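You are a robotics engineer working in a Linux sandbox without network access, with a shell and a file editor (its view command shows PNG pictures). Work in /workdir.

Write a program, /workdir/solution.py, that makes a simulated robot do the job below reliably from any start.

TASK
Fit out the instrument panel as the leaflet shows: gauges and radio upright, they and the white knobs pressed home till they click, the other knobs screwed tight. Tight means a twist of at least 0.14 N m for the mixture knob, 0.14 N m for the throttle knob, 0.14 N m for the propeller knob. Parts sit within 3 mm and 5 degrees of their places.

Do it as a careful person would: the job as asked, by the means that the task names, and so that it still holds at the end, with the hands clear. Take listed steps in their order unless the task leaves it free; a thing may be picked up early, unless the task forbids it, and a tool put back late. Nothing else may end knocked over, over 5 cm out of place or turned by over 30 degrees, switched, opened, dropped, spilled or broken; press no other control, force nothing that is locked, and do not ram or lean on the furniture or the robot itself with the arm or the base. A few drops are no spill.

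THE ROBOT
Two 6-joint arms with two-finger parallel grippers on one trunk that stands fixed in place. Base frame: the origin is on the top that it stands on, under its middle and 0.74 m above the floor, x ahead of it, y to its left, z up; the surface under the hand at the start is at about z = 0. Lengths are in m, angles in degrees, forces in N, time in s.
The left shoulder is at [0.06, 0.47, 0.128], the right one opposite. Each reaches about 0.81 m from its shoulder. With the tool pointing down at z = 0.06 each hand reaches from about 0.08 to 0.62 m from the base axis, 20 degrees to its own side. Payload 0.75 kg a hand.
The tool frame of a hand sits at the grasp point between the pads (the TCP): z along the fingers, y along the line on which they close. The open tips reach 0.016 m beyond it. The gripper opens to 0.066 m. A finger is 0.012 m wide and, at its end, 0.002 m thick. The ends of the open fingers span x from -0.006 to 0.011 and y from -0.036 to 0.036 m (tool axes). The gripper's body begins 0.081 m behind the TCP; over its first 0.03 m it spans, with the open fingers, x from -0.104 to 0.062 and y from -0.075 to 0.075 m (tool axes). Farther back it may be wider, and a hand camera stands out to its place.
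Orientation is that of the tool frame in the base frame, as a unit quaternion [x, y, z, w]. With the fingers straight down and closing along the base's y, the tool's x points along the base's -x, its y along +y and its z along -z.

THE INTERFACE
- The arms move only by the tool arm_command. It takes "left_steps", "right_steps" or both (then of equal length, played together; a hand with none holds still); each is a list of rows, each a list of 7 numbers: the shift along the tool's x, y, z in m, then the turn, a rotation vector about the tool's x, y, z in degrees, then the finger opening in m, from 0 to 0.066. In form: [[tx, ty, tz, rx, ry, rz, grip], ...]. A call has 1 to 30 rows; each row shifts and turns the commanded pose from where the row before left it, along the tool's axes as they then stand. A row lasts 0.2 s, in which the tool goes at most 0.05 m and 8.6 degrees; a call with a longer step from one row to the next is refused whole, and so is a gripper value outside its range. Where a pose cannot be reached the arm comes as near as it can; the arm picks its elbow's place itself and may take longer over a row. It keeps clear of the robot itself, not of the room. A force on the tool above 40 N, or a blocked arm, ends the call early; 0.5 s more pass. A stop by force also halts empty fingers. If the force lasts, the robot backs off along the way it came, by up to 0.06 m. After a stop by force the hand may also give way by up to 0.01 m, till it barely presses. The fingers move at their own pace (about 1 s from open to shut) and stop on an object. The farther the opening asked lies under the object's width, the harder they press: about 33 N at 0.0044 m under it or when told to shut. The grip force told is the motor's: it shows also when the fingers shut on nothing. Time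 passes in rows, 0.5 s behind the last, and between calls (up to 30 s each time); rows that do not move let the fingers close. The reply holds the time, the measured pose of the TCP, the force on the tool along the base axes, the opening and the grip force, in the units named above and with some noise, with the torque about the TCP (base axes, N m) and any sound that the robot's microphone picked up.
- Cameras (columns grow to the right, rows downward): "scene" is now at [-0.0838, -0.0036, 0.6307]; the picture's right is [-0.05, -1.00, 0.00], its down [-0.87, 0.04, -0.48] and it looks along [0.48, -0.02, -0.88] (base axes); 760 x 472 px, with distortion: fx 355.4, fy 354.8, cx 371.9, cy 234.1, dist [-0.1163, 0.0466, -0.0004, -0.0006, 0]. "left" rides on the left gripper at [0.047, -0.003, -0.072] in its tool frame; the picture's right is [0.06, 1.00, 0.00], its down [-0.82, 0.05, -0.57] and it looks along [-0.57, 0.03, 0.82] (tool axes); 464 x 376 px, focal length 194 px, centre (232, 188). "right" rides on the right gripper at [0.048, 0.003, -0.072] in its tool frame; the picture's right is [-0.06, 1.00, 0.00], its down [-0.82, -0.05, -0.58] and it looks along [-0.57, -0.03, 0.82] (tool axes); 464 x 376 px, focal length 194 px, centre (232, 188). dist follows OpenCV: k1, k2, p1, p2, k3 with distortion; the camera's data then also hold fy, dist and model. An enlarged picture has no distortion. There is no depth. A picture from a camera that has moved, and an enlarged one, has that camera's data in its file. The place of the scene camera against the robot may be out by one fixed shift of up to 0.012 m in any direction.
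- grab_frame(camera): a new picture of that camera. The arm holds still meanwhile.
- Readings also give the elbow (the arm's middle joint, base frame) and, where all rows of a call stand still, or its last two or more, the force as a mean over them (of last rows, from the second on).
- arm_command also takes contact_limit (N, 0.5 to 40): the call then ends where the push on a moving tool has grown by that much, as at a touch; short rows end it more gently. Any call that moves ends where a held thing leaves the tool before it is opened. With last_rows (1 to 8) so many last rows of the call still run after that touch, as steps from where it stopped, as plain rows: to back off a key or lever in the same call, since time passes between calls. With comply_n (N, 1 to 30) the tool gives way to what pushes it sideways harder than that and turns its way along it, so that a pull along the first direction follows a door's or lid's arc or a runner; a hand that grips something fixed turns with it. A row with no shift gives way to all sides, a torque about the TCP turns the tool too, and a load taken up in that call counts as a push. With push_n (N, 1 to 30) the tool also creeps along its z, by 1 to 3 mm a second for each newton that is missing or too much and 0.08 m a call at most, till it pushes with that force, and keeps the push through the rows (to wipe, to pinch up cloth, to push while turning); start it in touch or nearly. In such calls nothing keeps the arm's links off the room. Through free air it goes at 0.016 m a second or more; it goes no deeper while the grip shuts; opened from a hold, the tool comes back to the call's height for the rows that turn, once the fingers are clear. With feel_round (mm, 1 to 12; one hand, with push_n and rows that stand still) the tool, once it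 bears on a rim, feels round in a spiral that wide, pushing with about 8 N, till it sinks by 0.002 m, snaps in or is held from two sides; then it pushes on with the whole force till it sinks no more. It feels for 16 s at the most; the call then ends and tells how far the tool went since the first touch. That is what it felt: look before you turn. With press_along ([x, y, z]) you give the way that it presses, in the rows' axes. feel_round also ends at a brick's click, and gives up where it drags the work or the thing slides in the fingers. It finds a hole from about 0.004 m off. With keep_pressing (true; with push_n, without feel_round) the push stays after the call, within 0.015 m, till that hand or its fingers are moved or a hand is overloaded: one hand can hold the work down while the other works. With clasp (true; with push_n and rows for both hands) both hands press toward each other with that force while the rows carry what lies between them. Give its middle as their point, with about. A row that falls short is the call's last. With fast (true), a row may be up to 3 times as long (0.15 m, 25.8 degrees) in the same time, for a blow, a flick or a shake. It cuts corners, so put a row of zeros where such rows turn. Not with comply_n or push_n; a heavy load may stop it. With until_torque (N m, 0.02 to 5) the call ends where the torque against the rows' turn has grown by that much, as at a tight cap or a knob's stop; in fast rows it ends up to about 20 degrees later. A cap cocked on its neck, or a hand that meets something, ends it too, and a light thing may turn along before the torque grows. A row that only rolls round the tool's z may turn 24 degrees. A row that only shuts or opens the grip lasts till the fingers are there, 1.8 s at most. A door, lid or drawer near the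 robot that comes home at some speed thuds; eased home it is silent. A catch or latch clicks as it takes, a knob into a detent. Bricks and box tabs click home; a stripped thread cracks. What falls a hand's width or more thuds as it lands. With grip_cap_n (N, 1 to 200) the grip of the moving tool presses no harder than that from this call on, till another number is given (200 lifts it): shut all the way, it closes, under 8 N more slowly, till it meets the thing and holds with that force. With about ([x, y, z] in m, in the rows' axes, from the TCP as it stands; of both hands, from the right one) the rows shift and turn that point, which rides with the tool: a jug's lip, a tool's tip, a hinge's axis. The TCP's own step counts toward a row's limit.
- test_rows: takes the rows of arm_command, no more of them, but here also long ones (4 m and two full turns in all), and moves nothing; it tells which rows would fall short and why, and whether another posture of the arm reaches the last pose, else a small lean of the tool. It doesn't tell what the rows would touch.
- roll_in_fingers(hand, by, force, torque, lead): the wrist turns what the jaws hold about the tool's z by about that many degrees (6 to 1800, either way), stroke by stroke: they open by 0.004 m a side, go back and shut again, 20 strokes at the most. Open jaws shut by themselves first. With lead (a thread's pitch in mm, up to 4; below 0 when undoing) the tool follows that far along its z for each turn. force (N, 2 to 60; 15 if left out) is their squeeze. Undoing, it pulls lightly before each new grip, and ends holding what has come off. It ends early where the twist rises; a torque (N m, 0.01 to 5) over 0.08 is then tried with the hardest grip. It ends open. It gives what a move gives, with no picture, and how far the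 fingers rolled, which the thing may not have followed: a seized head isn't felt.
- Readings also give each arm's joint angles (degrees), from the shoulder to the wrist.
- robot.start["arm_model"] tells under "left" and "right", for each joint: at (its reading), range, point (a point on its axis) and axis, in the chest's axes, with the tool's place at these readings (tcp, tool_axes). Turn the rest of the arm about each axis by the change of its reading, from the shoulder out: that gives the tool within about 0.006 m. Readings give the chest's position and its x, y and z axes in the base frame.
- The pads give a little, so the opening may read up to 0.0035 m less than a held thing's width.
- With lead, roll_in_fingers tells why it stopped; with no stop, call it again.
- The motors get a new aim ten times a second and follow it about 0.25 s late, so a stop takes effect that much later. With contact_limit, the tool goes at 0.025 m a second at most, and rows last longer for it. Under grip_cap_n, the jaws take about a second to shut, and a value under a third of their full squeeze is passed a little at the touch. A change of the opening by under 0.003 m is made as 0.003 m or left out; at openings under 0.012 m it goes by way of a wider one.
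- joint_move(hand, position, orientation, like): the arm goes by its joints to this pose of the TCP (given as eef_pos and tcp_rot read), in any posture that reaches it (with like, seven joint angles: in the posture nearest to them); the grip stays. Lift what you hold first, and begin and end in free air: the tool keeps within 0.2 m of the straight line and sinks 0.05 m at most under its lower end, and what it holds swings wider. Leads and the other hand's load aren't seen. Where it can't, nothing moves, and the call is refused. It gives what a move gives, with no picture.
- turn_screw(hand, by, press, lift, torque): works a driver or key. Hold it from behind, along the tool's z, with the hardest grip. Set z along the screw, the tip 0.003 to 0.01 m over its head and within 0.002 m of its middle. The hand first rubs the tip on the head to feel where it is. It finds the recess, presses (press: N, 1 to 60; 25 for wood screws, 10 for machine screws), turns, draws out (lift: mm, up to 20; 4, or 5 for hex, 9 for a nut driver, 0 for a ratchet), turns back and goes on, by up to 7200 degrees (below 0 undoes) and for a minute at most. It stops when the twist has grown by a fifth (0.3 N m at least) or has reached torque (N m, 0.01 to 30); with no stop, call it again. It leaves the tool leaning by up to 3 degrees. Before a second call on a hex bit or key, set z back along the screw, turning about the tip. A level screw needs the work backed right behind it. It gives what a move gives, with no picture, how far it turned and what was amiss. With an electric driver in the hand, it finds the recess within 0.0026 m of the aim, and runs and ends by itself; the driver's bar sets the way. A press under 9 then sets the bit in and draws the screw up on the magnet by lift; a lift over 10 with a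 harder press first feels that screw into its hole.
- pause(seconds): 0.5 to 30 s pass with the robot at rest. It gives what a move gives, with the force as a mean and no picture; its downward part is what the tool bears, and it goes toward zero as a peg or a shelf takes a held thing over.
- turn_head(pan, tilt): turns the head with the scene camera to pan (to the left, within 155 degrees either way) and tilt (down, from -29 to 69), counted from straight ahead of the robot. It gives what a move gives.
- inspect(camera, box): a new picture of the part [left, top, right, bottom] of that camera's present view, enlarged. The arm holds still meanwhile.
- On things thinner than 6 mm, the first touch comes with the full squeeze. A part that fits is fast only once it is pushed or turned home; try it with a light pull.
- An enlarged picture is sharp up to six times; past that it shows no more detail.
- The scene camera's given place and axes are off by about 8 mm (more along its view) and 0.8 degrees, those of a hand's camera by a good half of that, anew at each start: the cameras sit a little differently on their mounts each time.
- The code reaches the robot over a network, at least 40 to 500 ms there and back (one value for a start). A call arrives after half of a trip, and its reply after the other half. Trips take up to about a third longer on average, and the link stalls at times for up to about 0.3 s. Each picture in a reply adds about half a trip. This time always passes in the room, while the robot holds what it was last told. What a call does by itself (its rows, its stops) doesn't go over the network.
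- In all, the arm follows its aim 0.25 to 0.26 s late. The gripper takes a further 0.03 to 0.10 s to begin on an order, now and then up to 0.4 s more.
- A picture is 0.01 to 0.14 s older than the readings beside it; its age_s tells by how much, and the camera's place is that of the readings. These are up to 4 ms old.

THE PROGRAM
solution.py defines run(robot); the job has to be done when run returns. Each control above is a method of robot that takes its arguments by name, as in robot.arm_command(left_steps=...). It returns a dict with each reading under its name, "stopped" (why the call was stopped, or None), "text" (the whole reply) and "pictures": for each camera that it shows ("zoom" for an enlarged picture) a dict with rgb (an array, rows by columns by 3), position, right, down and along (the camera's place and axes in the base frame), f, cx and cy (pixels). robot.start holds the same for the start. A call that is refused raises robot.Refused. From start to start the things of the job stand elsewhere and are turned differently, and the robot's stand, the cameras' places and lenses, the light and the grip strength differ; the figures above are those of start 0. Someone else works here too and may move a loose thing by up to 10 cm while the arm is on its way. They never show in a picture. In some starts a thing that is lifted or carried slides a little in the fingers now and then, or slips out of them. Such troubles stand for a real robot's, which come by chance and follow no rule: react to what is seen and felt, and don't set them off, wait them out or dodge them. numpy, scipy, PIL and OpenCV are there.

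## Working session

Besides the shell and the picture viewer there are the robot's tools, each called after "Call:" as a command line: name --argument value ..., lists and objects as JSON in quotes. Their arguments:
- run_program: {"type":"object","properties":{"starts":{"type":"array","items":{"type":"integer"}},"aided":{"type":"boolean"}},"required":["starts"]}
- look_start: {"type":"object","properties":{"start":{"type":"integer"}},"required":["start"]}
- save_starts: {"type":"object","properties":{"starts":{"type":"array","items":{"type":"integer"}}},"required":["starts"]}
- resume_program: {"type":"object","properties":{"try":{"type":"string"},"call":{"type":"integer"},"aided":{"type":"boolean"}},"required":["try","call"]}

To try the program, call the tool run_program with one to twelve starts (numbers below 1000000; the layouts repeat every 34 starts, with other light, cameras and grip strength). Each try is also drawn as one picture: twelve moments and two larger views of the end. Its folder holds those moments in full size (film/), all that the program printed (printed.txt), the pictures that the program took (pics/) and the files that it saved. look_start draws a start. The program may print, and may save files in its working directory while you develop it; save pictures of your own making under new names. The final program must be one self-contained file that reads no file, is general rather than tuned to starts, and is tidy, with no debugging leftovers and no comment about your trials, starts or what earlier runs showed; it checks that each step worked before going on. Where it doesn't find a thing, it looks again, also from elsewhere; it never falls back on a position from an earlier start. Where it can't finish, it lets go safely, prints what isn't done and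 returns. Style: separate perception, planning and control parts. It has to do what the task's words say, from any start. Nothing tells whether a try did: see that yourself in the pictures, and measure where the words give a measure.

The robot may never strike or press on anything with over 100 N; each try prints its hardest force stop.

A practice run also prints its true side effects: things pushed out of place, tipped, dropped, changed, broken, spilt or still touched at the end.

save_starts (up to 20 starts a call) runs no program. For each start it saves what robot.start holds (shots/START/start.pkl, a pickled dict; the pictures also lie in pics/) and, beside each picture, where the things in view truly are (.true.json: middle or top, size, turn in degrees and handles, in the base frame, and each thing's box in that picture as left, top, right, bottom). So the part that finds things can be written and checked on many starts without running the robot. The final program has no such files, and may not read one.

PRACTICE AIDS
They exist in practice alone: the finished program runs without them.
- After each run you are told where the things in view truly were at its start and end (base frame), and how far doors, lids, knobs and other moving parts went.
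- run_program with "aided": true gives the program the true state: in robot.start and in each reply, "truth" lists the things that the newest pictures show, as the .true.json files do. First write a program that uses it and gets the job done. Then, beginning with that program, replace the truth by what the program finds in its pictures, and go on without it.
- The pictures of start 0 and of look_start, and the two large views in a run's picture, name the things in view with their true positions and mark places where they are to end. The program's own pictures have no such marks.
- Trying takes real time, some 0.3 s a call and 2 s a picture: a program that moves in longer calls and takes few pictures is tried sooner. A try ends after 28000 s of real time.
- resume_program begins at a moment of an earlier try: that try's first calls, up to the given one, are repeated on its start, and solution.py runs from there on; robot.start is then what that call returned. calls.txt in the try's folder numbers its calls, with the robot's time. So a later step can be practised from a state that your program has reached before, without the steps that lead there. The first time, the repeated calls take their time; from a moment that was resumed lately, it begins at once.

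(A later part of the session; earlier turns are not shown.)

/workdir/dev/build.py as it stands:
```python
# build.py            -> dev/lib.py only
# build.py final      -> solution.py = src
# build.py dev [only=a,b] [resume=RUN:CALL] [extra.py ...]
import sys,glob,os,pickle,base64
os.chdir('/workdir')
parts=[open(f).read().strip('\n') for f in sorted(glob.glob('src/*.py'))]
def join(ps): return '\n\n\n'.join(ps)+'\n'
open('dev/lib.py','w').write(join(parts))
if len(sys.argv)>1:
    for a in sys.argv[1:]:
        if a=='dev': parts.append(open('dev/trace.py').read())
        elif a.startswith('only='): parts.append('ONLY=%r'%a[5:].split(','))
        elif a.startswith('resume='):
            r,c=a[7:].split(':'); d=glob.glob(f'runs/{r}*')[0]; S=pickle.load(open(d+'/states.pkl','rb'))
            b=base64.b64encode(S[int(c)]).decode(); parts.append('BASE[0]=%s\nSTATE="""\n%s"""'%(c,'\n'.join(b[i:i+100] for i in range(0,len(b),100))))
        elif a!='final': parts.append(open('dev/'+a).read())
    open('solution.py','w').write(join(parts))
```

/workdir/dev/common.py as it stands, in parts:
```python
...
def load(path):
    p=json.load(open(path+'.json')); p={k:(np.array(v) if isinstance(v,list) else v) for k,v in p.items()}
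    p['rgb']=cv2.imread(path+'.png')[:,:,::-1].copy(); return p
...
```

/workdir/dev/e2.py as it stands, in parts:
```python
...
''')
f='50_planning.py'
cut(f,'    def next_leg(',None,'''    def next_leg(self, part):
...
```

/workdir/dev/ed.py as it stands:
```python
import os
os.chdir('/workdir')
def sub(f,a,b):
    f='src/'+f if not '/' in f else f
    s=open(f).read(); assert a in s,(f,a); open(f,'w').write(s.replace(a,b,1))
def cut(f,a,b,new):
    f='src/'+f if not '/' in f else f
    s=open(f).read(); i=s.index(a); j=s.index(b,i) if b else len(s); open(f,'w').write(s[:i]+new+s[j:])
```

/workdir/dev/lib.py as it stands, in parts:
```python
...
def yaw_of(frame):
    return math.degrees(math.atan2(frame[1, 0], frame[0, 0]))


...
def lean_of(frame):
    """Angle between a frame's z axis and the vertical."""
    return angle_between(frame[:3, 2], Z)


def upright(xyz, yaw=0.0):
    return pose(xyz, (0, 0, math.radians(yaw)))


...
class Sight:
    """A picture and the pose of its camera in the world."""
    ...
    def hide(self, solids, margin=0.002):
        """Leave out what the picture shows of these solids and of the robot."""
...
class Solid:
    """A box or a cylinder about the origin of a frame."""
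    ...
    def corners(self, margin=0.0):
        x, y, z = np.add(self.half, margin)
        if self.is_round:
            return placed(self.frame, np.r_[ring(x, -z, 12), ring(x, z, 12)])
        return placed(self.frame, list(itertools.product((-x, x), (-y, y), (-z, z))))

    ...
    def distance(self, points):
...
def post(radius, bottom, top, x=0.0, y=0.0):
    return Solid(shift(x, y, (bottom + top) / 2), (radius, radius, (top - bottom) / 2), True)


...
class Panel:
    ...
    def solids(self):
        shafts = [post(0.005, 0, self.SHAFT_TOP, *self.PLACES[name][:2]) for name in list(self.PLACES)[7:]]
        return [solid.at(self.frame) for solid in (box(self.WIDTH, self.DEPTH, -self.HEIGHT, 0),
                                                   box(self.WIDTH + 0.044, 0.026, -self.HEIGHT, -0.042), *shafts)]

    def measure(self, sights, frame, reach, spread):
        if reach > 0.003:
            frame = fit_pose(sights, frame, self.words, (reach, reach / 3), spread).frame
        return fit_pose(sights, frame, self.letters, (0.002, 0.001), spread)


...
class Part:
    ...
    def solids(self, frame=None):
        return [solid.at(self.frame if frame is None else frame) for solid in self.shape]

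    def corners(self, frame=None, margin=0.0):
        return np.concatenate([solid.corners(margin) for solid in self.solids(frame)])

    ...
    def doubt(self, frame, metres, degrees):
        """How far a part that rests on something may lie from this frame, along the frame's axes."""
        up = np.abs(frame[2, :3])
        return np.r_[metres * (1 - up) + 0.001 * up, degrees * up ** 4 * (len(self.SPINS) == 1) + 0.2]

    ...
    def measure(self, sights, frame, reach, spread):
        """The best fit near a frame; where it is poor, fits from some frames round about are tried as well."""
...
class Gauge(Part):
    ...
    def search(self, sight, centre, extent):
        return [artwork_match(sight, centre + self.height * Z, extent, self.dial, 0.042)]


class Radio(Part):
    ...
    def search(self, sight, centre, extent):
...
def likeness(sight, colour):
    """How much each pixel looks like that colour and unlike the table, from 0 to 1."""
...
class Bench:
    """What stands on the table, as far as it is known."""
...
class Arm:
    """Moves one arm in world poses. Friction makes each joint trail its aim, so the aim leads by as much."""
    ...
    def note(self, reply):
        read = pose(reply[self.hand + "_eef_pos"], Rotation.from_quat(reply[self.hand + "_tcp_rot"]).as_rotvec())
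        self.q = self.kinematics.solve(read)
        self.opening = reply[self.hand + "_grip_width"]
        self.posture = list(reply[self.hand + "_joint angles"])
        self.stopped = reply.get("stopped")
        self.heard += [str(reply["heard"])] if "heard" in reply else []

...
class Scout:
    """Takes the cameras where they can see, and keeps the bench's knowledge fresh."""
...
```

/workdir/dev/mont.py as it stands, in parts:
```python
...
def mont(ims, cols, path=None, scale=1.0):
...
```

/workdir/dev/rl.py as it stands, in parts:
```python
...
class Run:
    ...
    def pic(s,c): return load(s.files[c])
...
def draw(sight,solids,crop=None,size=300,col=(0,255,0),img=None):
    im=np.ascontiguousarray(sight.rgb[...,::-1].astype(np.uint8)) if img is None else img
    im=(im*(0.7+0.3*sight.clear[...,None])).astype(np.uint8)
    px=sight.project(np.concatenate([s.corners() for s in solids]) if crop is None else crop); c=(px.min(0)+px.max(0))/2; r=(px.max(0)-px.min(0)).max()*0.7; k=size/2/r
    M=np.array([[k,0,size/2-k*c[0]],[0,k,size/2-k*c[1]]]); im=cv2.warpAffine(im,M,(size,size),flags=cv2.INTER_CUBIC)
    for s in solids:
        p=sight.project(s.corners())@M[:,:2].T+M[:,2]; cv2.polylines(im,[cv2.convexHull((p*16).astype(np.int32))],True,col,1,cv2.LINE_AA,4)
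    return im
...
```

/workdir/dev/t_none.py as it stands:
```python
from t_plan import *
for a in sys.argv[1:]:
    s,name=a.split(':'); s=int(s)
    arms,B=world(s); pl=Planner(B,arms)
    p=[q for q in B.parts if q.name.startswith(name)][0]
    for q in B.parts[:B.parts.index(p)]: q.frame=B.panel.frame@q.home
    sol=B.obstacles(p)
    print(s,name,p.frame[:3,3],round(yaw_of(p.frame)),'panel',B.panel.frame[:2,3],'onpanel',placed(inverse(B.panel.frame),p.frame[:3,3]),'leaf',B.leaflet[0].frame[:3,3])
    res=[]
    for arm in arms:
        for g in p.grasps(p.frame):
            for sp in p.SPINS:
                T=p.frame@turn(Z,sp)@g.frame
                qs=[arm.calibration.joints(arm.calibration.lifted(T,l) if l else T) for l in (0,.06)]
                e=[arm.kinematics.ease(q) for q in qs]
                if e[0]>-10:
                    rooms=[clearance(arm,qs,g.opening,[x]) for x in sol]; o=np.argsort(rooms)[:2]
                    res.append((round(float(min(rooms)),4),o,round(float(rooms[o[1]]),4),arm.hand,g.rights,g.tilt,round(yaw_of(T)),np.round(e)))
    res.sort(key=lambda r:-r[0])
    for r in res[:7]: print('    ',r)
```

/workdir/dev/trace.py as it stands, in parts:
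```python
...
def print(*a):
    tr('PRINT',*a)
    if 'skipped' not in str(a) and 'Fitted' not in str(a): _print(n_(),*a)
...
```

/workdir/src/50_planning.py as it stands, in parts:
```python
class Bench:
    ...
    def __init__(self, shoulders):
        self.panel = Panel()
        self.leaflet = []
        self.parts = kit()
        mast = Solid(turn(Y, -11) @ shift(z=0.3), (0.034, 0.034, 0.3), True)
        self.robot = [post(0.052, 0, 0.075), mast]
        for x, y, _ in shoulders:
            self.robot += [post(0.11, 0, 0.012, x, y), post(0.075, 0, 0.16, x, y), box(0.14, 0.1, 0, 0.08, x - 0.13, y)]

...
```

```bash
cd /workdir/dev; sed -n 1,14p ../runs/021_start1/trace.txt | cut -c1-160; cat > t_x.py <<'E'
from rl import *
R=Run('021_start1'); calls=[c for c in R.S if 320<c<=329 and 'tool' not in R.S[c]]; print(calls)
p=Radio()
ims=[]
for c,(centre,extent) in zip(calls[-6:],Scout.PATCHES):
    S=Sight(R.pic(c),R.S[c]['frame'])
    for score,frame in p.search(S,centre,extent):
        fit=p.measure([S],frame,0.006,p.doubt(frame,0.005,6))
        print(c,round(score,2),(frame[:3,3]*1000).round(),round(yaw_of(frame)),round(lean_of(frame)),'fit',round(fit.agreeing,1),round(fit.in_view,1),(fit.frame[:3,3]*1000).round(),round(yaw_of(fit.frame)))
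    if centre[1]<-0.1 and centre[0]>0.3 or centre[1]<-0.1:
        T=upright((.363,-.510,0),108)@p.lying
        fit=p.measure([S],T,0.006,p.doubt(T,0.005,6)); print('   true',fit.agreeing,fit.in_view)
        ims.append(draw(S,p.solids(T),size=400)); ims.append(draw(S,p.solids(T),size=400,img=cv2.cvtColor((likeness(S,'any')*255).astype(np.uint8),cv2.COLOR_GRAY2BGR)))
mont(ims,4,'/workdir/tmp/m.png',0.7)
E
python3 t_x.py
```

```text
   3       travel left (270 500 300.0 y0 l0.0) [4.1 0.3 -0.8 -0.1 -0.2 -0.3]
   4       travel right (270 -500 300.0 y0 l0.0) [3.2 1.7 -2.7 0.2 0.2 0.1]
   7 panel (281 -146 51.0 y-90 l0.0) leaflet (634 -232 15.0 y-4 l0.0)
   7   survey
  15     found airspeed gauge (206 132 33.2 y-73 l0.0) truth ([0.215, 0.129, 0.017], -74.0)
  15     found horizon gauge (364 132 45.0 y128 l0.1) truth ([0.374, 0.128, 0.023], 128.0)
  15     found altitude gauge (203 305 39.0 y-24 l0.0) truth ([0.212, 0.302, 0.02], -24.0)
  15     found turn gauge (94 -131 36.0 y-65 l0.0) truth ([0.103, -0.135, 0.018], -65.0)
  15     found heading gauge (105 260 41.9 y-24 l0.0) truth ([0.114, 0.256, 0.021], -24.0)
  15     found climb gauge (247 221 30.1 y106 l0.0) truth ([0.257, 0.217, 0.015], 107.0)
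  15     found radio (297 681 18.2 y-180 l80.5) truth ([0.357, -0.518, 0.016], 108.0)
  15     found volume knob (468 -262 14.4 y0 l0.0) truth 
  15     found tuning knob None truth 
  15     found mixture knob (386 -418 20.2 y-0 l0.0) truth ([0.395, -0.423, 0.01], 152.0)
[324, 325, 326, 327, 328, 329]
324 0.7 [ 186. -273.   18.] 120 80 fit 2.5 11.4 [ 184. -275.   18.] 128
324 0.41 [  60. -501.   36.] -30 0 fit 2.2 20.0 [  61. -494.   36.] -27
   true 1.6 3.2
325 0.86 [ 9. -9. 18.] 50 80 fit 3.3 13.5 [16. -8. 19.] 60
325 0.44 [286. -29.  36.] 90 0 fit 3.1 17.7 [279. -35.  36.] 89
326 0.45 [158. 682.  18.] 180 80 fit 5.7 13.5 [145. 681.  18.] -180
326 0.43 [206. 685.  36.] 180 0 fit 5.0 20.1 [204. 692.  36.] -180
327 0.95 [ 361. -507.   18.] 110 80 fit 5.0 12.9 [ 363. -508.   18.] 111
327 0.46 [ 491. -372.   36.] -90 0 fit 3.7 19.0 [ 474. -369.   36.] -94
   true 7.4999999999999964 12.900000000000002
328 0.69 [304. -14.  18.] 0 80 fit 4.3 12.5 [312. -18.  19.] 0
328 0.43 [ 422. -247.   36.] 90 0 fit 1.6 16.3 [ 414. -249.   36.] 92
329 0.57 [520. 595.  18.] -120 80 fit 2.3 10.3 [513. 597.  19.] -133
329 0.43 [539. 643.  36.] -130 0 fit 0.3 17.2 [547. 637.  36.] -130
```

View /workdir/tmp/m.png

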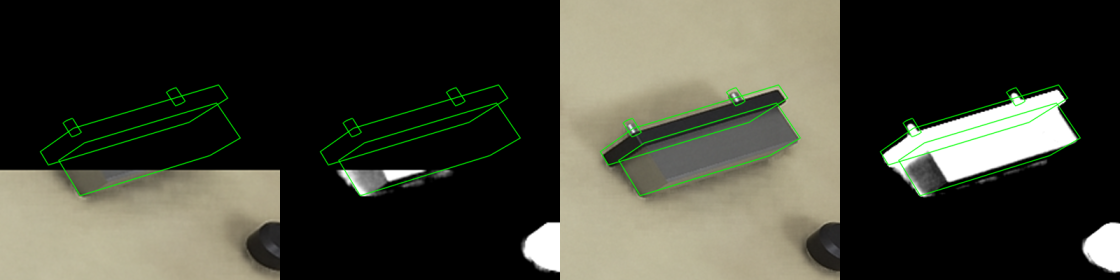

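```bash
cd /workdir/dev; cat > t_x.py <<'E'
from rl import *
import collections
res=collections.defaultdict(list)
for name in sys.argv[1:]:
    R=Run(name); calls=[c for c in sorted(R.S) if 8<=c<=15 and 'tool' not in R.S[c]][-6:]
    st=pickle.loads(list(pickle.load(open(R.dir+'/states.pkl','rb')).values())[0])
    T=R.L[0][2]['truth']+[t for x in R.L[1:30] for t in x[2].get('truth',[])]
    B=Bench([(0.06,.47,.128),(0.06,-.47,.128)]); B.panel.frame=st['panel']; B.leaflet=[Solid(**s) for s in st['leaflet']]
    views=[(Sight(R.pic(c),R.S[c]['frame']),*p) for c,p in zip(calls,Scout.PATCHES)]
    class A: pass
    r=A(); r.start=st['start']; arms=[]
    for h in('left','right'):
        a=Arm(r,h); a.note(R.L[4][2]); arms+=a.solids()
    for p in B.parts:
        others=B.solids()+arms; matches=[]
        for S,c,e in views:
            S.hide(others); matches+=[(s,f,S) for s,f in p.search(S,c,e)]
        for s,f,S in sorted(matches,key=lambda m:-m[0])[:5]:
            if s>0.4 and all(o.distance(f[:3,3])>0 for o in others):
                fit=p.measure([S],f,0.006,p.doubt(f,0.005,6)); c=p.corners(fit.frame).mean(0)
                key='radio knob' if isinstance(p,PushKnob) else 'radio module' if p.name=='radio' else p.name
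                ok=any(np.linalg.norm(c[:2]-t['centre'][:2])<0.025 for t in T if t['name']==key)
                res[type(p).__name__,ok].append((round(s+fit.share,2),round(s,2),round(fit.agreeing,1),name[-1],p.name[:4]))
                if ok and p.frame is None: p.frame=fit.frame
for k,v in sorted(res.items()): print(k,[tuple(map(lambda x:x if isinstance(x,str) else float(x),a)) for a in sorted(v,reverse=not k[1])[:7]])
E
python3 t_x.py 021_start0 021_start1 021_start2 021_start3 019_start4
```

```text
Traceback (most recent call last):
  File "/workdir/dev/t_x.py", line 6, in <module>
    st=pickle.loads(list(pickle.load(open(R.dir+'/states.pkl','rb')).values())[0])
                    ~~~~~~~~~~~~~~~~~~~~~~~~~~~~~~~~~~~~~~~~~~~~~~~~~~~~~~~~~~^^^
IndexError: list index out of range
```

```bash
cd /workdir/dev; python3 t_x.py 021_start0 021_start1 021_start2 021_start3
```

```text
('Gauge', False) [(0.81, 0.65, 2.0, '2', 'hori'), (0.72, 0.52, 2.0, '3', 'turn'), (0.63, 0.54, 1.0, '2', 'hori'), (0.6, 0.43, 2.0, '3', 'alti'), (0.58, 0.58, 0.0, '3', 'hori'), (0.56, 0.56, 0.0, '1', 'hori'), (0.56, 0.56, 0.0, '1', 'hori')]
('Gauge', True) [(0.46, 0.46, 0.0, '1', 'head'), (1.66, 0.66, 12.0, '0', 'head'), (1.7, 0.7, 12.0, '1', 'head'), (1.71, 0.71, 12.0, '3', 'head'), (1.74, 0.74, 12.0, '3', 'clim'), (1.75, 0.75, 12.0, '2', 'head'), (1.76, 0.76, 12.0, '1', 'alti')]
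('PushKnob', False) [(1.27, 0.78, 3.1, '3', 'volu'), (1.27, 0.78, 3.1, '3', 'tuni'), (1.24, 0.77, 3.2, '0', 'volu'), (1.24, 0.77, 3.2, '0', 'tuni'), (1.05, 0.61, 3.2, '1', 'volu'), (1.05, 0.61, 3.2, '1', 'tuni'), (0.93, 0.55, 2.9, '2', 'volu')]
('PushKnob', True) [(1.41, 0.67, 5.4, '3', 'tuni'), (1.41, 0.67, 5.4, '3', 'volu'), (1.45, 0.63, 5.7, '2', 'volu'), (1.47, 0.64, 5.6, '2', 'tuni'), (1.47, 0.64, 5.6, '2', 'volu'), (1.48, 0.7, 6.0, '3', 'volu'), (1.5, 0.67, 5.4, '1', 'volu')]
('Radio', False) [(1.64, 0.94, 8.3, '0', 'radi'), (1.05, 0.69, 3.5, '0', 'radi'), (1.03, 0.71, 4.0, '3', 'radi'), (1.02, 0.6, 4.6, '1', 'radi'), (0.85, 0.63, 1.5, '0', 'radi'), (0.79, 0.6, 0.9, '1', 'radi'), (0.72, 0.65, 1.0, '0', 'radi')]
('Radio', True) [(1.34, 0.94, 5.1, '1', 'radi'), (1.59, 0.94, 8.7, '2', 'radi'), (1.62, 0.93, 8.9, '2', 'radi'), (1.84, 0.88, 9.7, '3', 'radi')]
('ScrewKnob', False) [(1.02, 0.52, 4.8, '0', 'thro'), (1.01, 0.54, 3.2, '0', 'thro'), (1.0, 0.49, 4.8, '2', 'thro'), (0.91, 0.48, 3.6, '1', 'thro'), (0.89, 0.45, 2.2, '3', 'thro'), (0.88, 0.44, 3.5, '1', 'thro'), (0.81, 0.51, 1.8, '0', 'thro')]
('ScrewKnob', True) [(1.42, 0.54, 9.6, '0', 'thro'), (1.69, 0.86, 8.7, '2', 'prop'), (1.7, 0.86, 8.6, '0', 'mixt'), (1.71, 0.81, 9.6, '3', 'thro'), (1.71, 0.83, 8.3, '2', 'thro'), (1.74, 0.82, 6.3, '3', 'mixt'), (1.75, 0.83, 8.1, '0', 'thro')]
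```

```bash
cd /workdir/dev; python3 - <<'E'
from ed import *
sub('50_planning.py','post(0.075, 0, 0.16, x, y)','post(0.086, 0, 0.16, x, y)')
E
python3 build.py; python3 t_none.py 5:climb 19:radio 12:tuning 9:volume 9:tuning 31:propeller 2>&1 | cut -c1-170; cat ../tmp/plan.txt | cut -c1-250 | head -40
```

```text
5 climb [0.594 0.328 0.03 ] -17 panel [0.2904 0.0495] onpanel [-0.2786  0.3035 -0.021 ] leaf [0.6249 0.0522 0.1307]
     (0.0014, array([13,  0]), 0.03, 'left', False, 35, -17, array([-1., -3.]))
     (-0.0034, array([34, 13]), 0.0117, 'left', False, 12, -107, array([17., 12.]))
     (-0.0035, array([13, 34]), -0.0017, 'left', False, -12, 73, array([17., 12.]))
     (-0.0047, array([13, 34]), -0.0004, 'left', False, 0, -107, array([18., 13.]))
     (-0.0052, array([13, 14]), 0.0291, 'left', False, 24, -17, array([-4., -5.]))
     (-0.0058, array([13, 14]), 0.0273, 'left', False, -12, 163, array([29., 25.]))
     (-0.0071, array([13, 14]), 0.0289, 'left', False, -24, 163, array([24., 33.]))
19 radio [ 0.4607 -0.1555  0.0182] 102 panel [ 0.291  -0.1502] onpanel [ 0.0054  0.1698 -0.0328] leaf [ 0.6169 -0.1538  0.1307]
     (0.0173, array([13, 14]), 0.0223, 'right', True, 48, 12, array([-8.,  3.]))
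     (0.0069, array([ 8, 13]), 0.0175, 'right', True, 40, 12, array([-8.,  3.]))
     (-0.0061, array([ 8, 19]), -0.0043, 'right', False, -12, -76, array([32., 39.]))
     (-0.0064, array([ 8, 19]), -0.0055, 'right', False, 0, 102, array([39., 36.]))
     (-0.0064, array([ 8, 19]), -0.0053, 'right', False, 12, 104, array([32., 39.]))
     (-0.007, array([ 8, 19]), -0.0055, 'right', False, 0, -78, array([38., 35.]))
     (-0.0071, array([ 8, 19]), -0.0043, 'right', False, -12, 100, array([35., 32.]))
12 tuning [0.429  0.013  0.0144] 0 panel [0.2908 0.0503] onpanel [ 0.0374  0.1381 -0.0366] leaf [0.642  0.0238 0.1307]
     (0.0025, array([ 8, 19]), 0.0057, 'left', False, 0, 180, array([6., 3.]))
     (0.0025, array([ 8, 19]), 0.0057, 'left', False, 0, 0, array([6., 3.]))
     (0.0023, array([ 8, 19]), 0.0061, 'left', False, 12, 180, array([-8.,  3.]))
     (0.0019, array([ 8, 17]), 0.004, 'left', False, -24, 30, array([-8.,  3.]))
     (0.0016, array([ 8, 19]), 0.0061, 'left', False, -12, 0, array([-8.,  3.]))
     (0.0001, array([ 8, 17]), 0.004, 'left', False, 24, -150, array([-8.,  3.]))
     (-0.0002, array([ 8, 19]), 0.0007, 'right', False, 0, 180, array([-8.,  3.]))
9 volume [ 0.036  -0.354   0.0144] 0 panel [ 0.2908 -0.0496] onpanel [ 0.3039 -0.2554 -0.0366] leaf [ 0.6469 -0.031   0.1307]
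     (0.006, array([ 5, 31]), 0.0068, 'right', False, 35, -90, array([24., 24.]))
     (0.0042, array([5, 0]), 0.0165, 'right', False, 35, -60, array([9., 9.]))
     (0.0014, array([5, 6]), 0.0115, 'right', False, 35, -120, array([29., 33.]))
     (0.0014, array([5, 6]), 0.0056, 'right', False, 35, -30, array([-6., -6.]))
     (-0.0004, array([6, 5]), 0.0012, 'right', False, 24, -120, array([24., 29.]))
     (-0.0004, array([6, 5]), 0.0052, 'right', False, 24, -90, array([23., 23.]))
     (-0.0013, array([6, 5]), 0.0032, 'right', False, 24, -60, array([11., 11.]))
9 tuning [ 0.054  -0.232   0.0144] 0 panel [ 0.2908 -0.0496] onpanel [ 0.182  -0.2372 -0.0366] leaf [ 0.6469 -0.031   0.1307]
     (0.03, array([0, 1]), 0.03, 'right', False, 0, 180, array([29., 29.]))
     (0.03, array([0, 1]), 0.03, 'right', False, 0, -150, array([29., 29.]))
     (0.03, array([0, 1]), 0.03, 'right', False, 0, -120, array([29., 29.]))
     (0.03, array([0, 1]), 0.03, 'right', False, 0, -90, array([29., 29.]))
     (0.03, array([0, 1]), 0.03, 'right', False, 0, -60, array([29., 29.]))
     (0.03, array([0, 1]), 0.03, 'right', False, 0, -30, array([29., 29.]))
     (0.03, array([0, 1]), 0.03, 'right', False, 0, 0, array([29., 29.]))
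31 propeller [ 0.166 -0.546  0.02 ] 0 panel [ 0.2904 -0.1498] onpanel [ 0.3964 -0.1239 -0.031 ] leaf [ 0.5759 -0.1986  0.1307]
     (0.0203, array([5, 0]), 0.0221, 'right', False, 35, 150, array([35., 36.]))
     (0.0136, array([5, 0]), 0.0221, 'right', False, 35, 120, array([34., 37.]))
     (0.0126, array([6, 5]), 0.0192, 'right', False, 24, 150, array([29., 34.]))
     (0.0108, array([5, 0]), 0.0221, 'right', False, 35, 180, array([32., 37.]))
     (0.0102, array([6, 5]), 0.0122, 'right', False, 24, 120, array([28., 33.]))
     (0.0089, array([5, 6]), 0.0106, 'right', False, 24, 180, array([27., 33.]))
     (0.0075, array([5, 6]), 0.0089, 'right', False, 35, 90, array([29., 34.]))
0 airs:l0(27) hori:l12(24) alti:l24(19) turn:r-12(19)r12(22) head:l0(26) clim:l-24(23) radi:r48(23)r0(27) volu:r0(20) tuni:r0(27) mixt:l12(27)r0(26) prop:r0(30) thro:r0(30) 21
1 airs:r-24(23) hori:l0(30)r-24(22) alti:l0(30)r-24(23) turn:r0(27) head:l24(22) clim:l0(30)r-24(23) radi:r32(23)r0(26) volu:r0(27) tuni:r0(21) mixt:r0(30) prop:r12(23)r0(30) thro:r0(30) 35
2 airs:l0(27) hori:l0(27) alti:l0(27) turn:l0(27) head:l0(27) clim:l0(26) radi:r32(27)r0(30)l12(24) volu:r-24(24)l0(25) tuni:r-12(29)l0(25) mixt:r0(25) prop:l0(24) thro:r35(26)l0(24) 38
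3 airs:l-24(23) hori:r12(19) alti:l0(30)r-24(21) turn:l-12(25) head:l-24(22) clim:l0(30)l0(30)r-24(23) radi:r0(30)r32(27)r0(27) volu:r0(23) tuni:r0(27) mixt:r0(30) prop:r0(30) thro:r0(30) 27
4 airs:l0(27) hori:l0(27) alti:l-12(25) turn:l0(27) head:l0(27) clim:l0(27) radi:r48(25)r-12(24) volu:r0(30)l0(27) tuni:r0(24) mixt:r0(30) prop:r0(30) thro:r0(30) 4
5 airs:l-24(20) hori:l0(27) alti:l-12(25) turn:l0(27) head:l0(27) clim:NONE radi:r32(27)r-12(24) volu:r0(30)l0(27) tuni:r24(28)r0(24) mixt:r0(30) prop:r0(30) thro:r0(30) 5
6 airs:l0(27) hori:l0(27) alti:l-24(23) turn:l0(27) head:l0(27) clim:l-12(25) radi:r32(27)r0(24) volu:r12(25)l0(23) tuni:r0(23) mixt:r0(30) prop:r0(26) thro:r0(30) 9
7 airs:l0(27) hori:l12(23) alti:l24(19) turn:l0(27) head:l0(26) clim:l-24(22) radi:l40(20)r0(27) volu:r0(27) tuni:r0(27) mixt:r0(30) prop:r0(30) thro:r0(30) 12
8 airs:l12(21) hori:l12(24) alti:l-24(21)l-24(26)r0(26) turn:l0(27) head:l0(25) clim:l-24(20) radi:r40(26)r12(24) volu:r0(27) tuni:r0(27) mixt:r0(30) prop:r0(30) thro:r0(30) 9
9 airs:l0(27) hori:l-12(25) alti:r-12(24) turn:l0(27) head:l0(27) clim:l-24(21) radi:r40(26)r0(27) volu:r24(21)r0(27) tuni:r0(27) mixt:l12(22)r0(24) prop:r0(30) thro:r0(30) 8
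10 airs:l0(26) hori:l0(26) alti:l0(27)l-24(23) turn:l0(27) head:l0(27) clim:l-12(25) radi:r48(18)r0(26) volu:r12(26)l0(23) tuni:r0(27) mixt:r0(30) prop:r0(30) thro:r0(30) 9
11 airs:l0(27) hori:l0(27) alti:l-12(25) turn:l0(27) head:l0(27) clim:l12(22) radi:r32(27)r-12(24) volu:r0(24)l0(23) tuni:r0(23) mixt:r0(30) prop:r0(30) thro:r0(24) 6
12 airs:l0(27) hori:l0(27) alti:l-12(25) turn:l0(27) head:l-12(25) clim:l0(27) radi:r48(25)r-12(24) volu:r0(30)l0(27) tuni:NONE mixt:r0(30) prop:r0(30) thro:r0(30) 4
13 airs:l0(27) hori:l0(27) alti:l0(23) turn:l0(27) head:l0(27) clim:l0(27) radi:r32(27)r-12(23) volu:r-12(25)l0(23) tuni:l0(21) mixt:r0(30) prop:r0(30) thro:r0(30) 5
14 airs:l0(27) hori:l0(26) alti:l12(23)l0(23) turn:l0(26) head:l0(27) clim:l0(27) radi:r48(19)r-12(24) volu:l0(26) tuni:r0(24) mixt:r0(30) prop:r0(30) thro:r0(30) 3
15 airs:l0(27) hori:l0(27) alti:l0(24) turn:l0(27) head:l0(27) clim:l0(27) radi:r48(20)r-12(24) volu:r12(23)l0(27) tuni:r0(24) mixt:l12(25)r0(26) prop:r0(30) thro:r0(30) 7
16 airs:l0(27) hori:l0(27) alti:l-12(25) turn:l0(27) head:l0(27) clim:l0(27) radi:r32(27)r-12(23) volu:r-12(25)l0(23) tuni:r0(24) mixt:r0(30) prop:r0(30) thro:r0(30) 7
17 airs:l0(27) hori:? alti:l0(27) turn:l0(27) head:l0(27) clim:l0(27) radi:r32(27)l-24(21) volu:r-12(29)l0(25) tuni:r-24(28)l0(25) mixt:r0(30) prop:r0(22) thro:l0(20) 9
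18 airs:l12(22) hori:l35(20) alti:r-12(23) turn:l-12(25) head:r0(26) clim:l0(30)l0(30)r-24(23) radi:r0(30)r40(21)r0(26) volu:r0(27) tuni:r0(27) mixt:r0(30) prop:r0(30) thro:r0(30) 14
19 airs:l-24(23) hori:l-12(25)l35(21) alti:r-12(24) turn:l-12(25) head:l24(22) clim:l0(30)r-24(21) radi:NONE volu:r0(27) tuni:r0(27) mixt:r0(30) prop:r24(28)r0(28) thro:r0(30) 11
20 airs:l-24(23) hori:r-12(22) alti:r0(26) turn:l-12(25) head:l24(23) clim:r0(27) radi:r32(27)r0(26) volu:r24(26)r0(26) tuni:r0(27) mixt:r0(30) prop:r0(30) thro:r0(30) 3
21 airs:l0(27) hori:l0(25) alti:l-24(23) turn:l0(27) head:l0(27) clim:r12(25) radi:r40(24)r0(27) volu:r0(27) tuni:r0(27) mixt:r0(24) prop:r0(30) thro:r0(30) 3
22 airs:l-12(25) hori:l0(27) alti:l0(25) turn:l0(27) head:l0(27) clim:l0(27) radi:r32(27)l24(20) volu:r35(18)l0(20) tuni:r0(30)l0(26) mixt:l0(24) prop:l0(23) thro:l0(22) 12
23 airs:l0(27) hori:l0(27) alti:l0(23) turn:l0(27) head:l0(27) clim:l0(26) radi:r48(18)r-12(24) volu:r0(26)l0(25) tuni:r0(24) mixt:r0(30) prop:r0(30) thro:r0(30) 6
24 airs:l0(27) hori:l0(27) alti:l-12(25) turn:l0(27) head:l0(27) clim:l0(27) radi:r40(26)r-12(23) volu:r0(29)l0(26) tuni:r0(24) mixt:r0(30) prop:r0(30) thro:r0(30) 3
25 airs:r0(24)r-24(22) hori:l-12(25) alti:l24(19) turn:l0(27) head:l0(27) clim:l-24(23) radi:r32(27)r12(23) volu:r0(27) tuni:r0(27) mixt:r0(30) prop:r0(23) thro:r0(30) 20
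26 airs:l0(27) hori:l-12(25) alti:l24(19) turn:l0(27) head:l0(27) clim:l-24(22) radi:r48(25)r12(24) volu:r-24(19)l0(27) tuni:r0(27) mixt:r0(30) prop:r0(30) thro:r-24(28)r0(29) 23
27 airs:l-24(23) hori:l0(30)r24(23) alti:l-12(29)r-24(21) turn:l0(21) head:l0(30)l24(23) clim:r0(27) radi:r40(25)r0(26) volu:r0(27) tuni:r0(27) mixt:r0(24) prop:r0(30) thro:r24(28)r0(28) 11
28 airs:l0(27) hori:l0(27) alti:l-12(25) turn:l0(27) head:l0(27) clim:l0(27) radi:r32(27)r-12(24) volu:r-12(23)l0(27) tuni:r0(24) mixt:r0(30) prop:r0(30) thro:r0(30) 7
29 airs:l12(23) hori:l0(27) alti:l-12(28)l12(24) turn:l0(27) head:l0(27) clim:l0(26) radi:r32(19)r0(27) volu:r-12(23)l0(26) tuni:r0(27) mixt:r0(30) prop:r0(30) thro:r12(29)r0(30) 13
30 airs:l0(27) hori:l-12(25) alti:l24(19) turn:l0(27) head:l0(27) clim:l-12(24)l24(22) radi:r0(30)r32(27)r0(27) volu:r0(27) tuni:r0(23) mixt:r0(29) prop:r0(28) thro:r0(30) 20
31 airs:l-24(23) hori:r12(25) alti:r-24(23) turn:l-12(25) head:l24(23) clim:r0(26) radi:r32(27)r0(26) volu:r12(25)r0(27) tuni:r0(27) mixt:r0(30) prop:r24(28)r0(30) thro:r0(30) 3
32 airs:l0(27) hori:l-12(25) alti:l24(18) turn:l0(27) head:l0(26) clim:r-12(24) radi:r32(18)r0(27) volu:r0(27) tuni:r0(27) mixt:r0(30) prop:r0(30) thro:r0(30) 21
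33 airs:l0(27) hori:l0(27) alti:l-12(25) turn:l0(27) head:l0(26) clim:l0(27) radi:r32(27)r-12(24) volu:r-12(23)l0(27) tuni:r0(24) mixt:r0(30) prop:r0(30) thro:r0(30) 6
```

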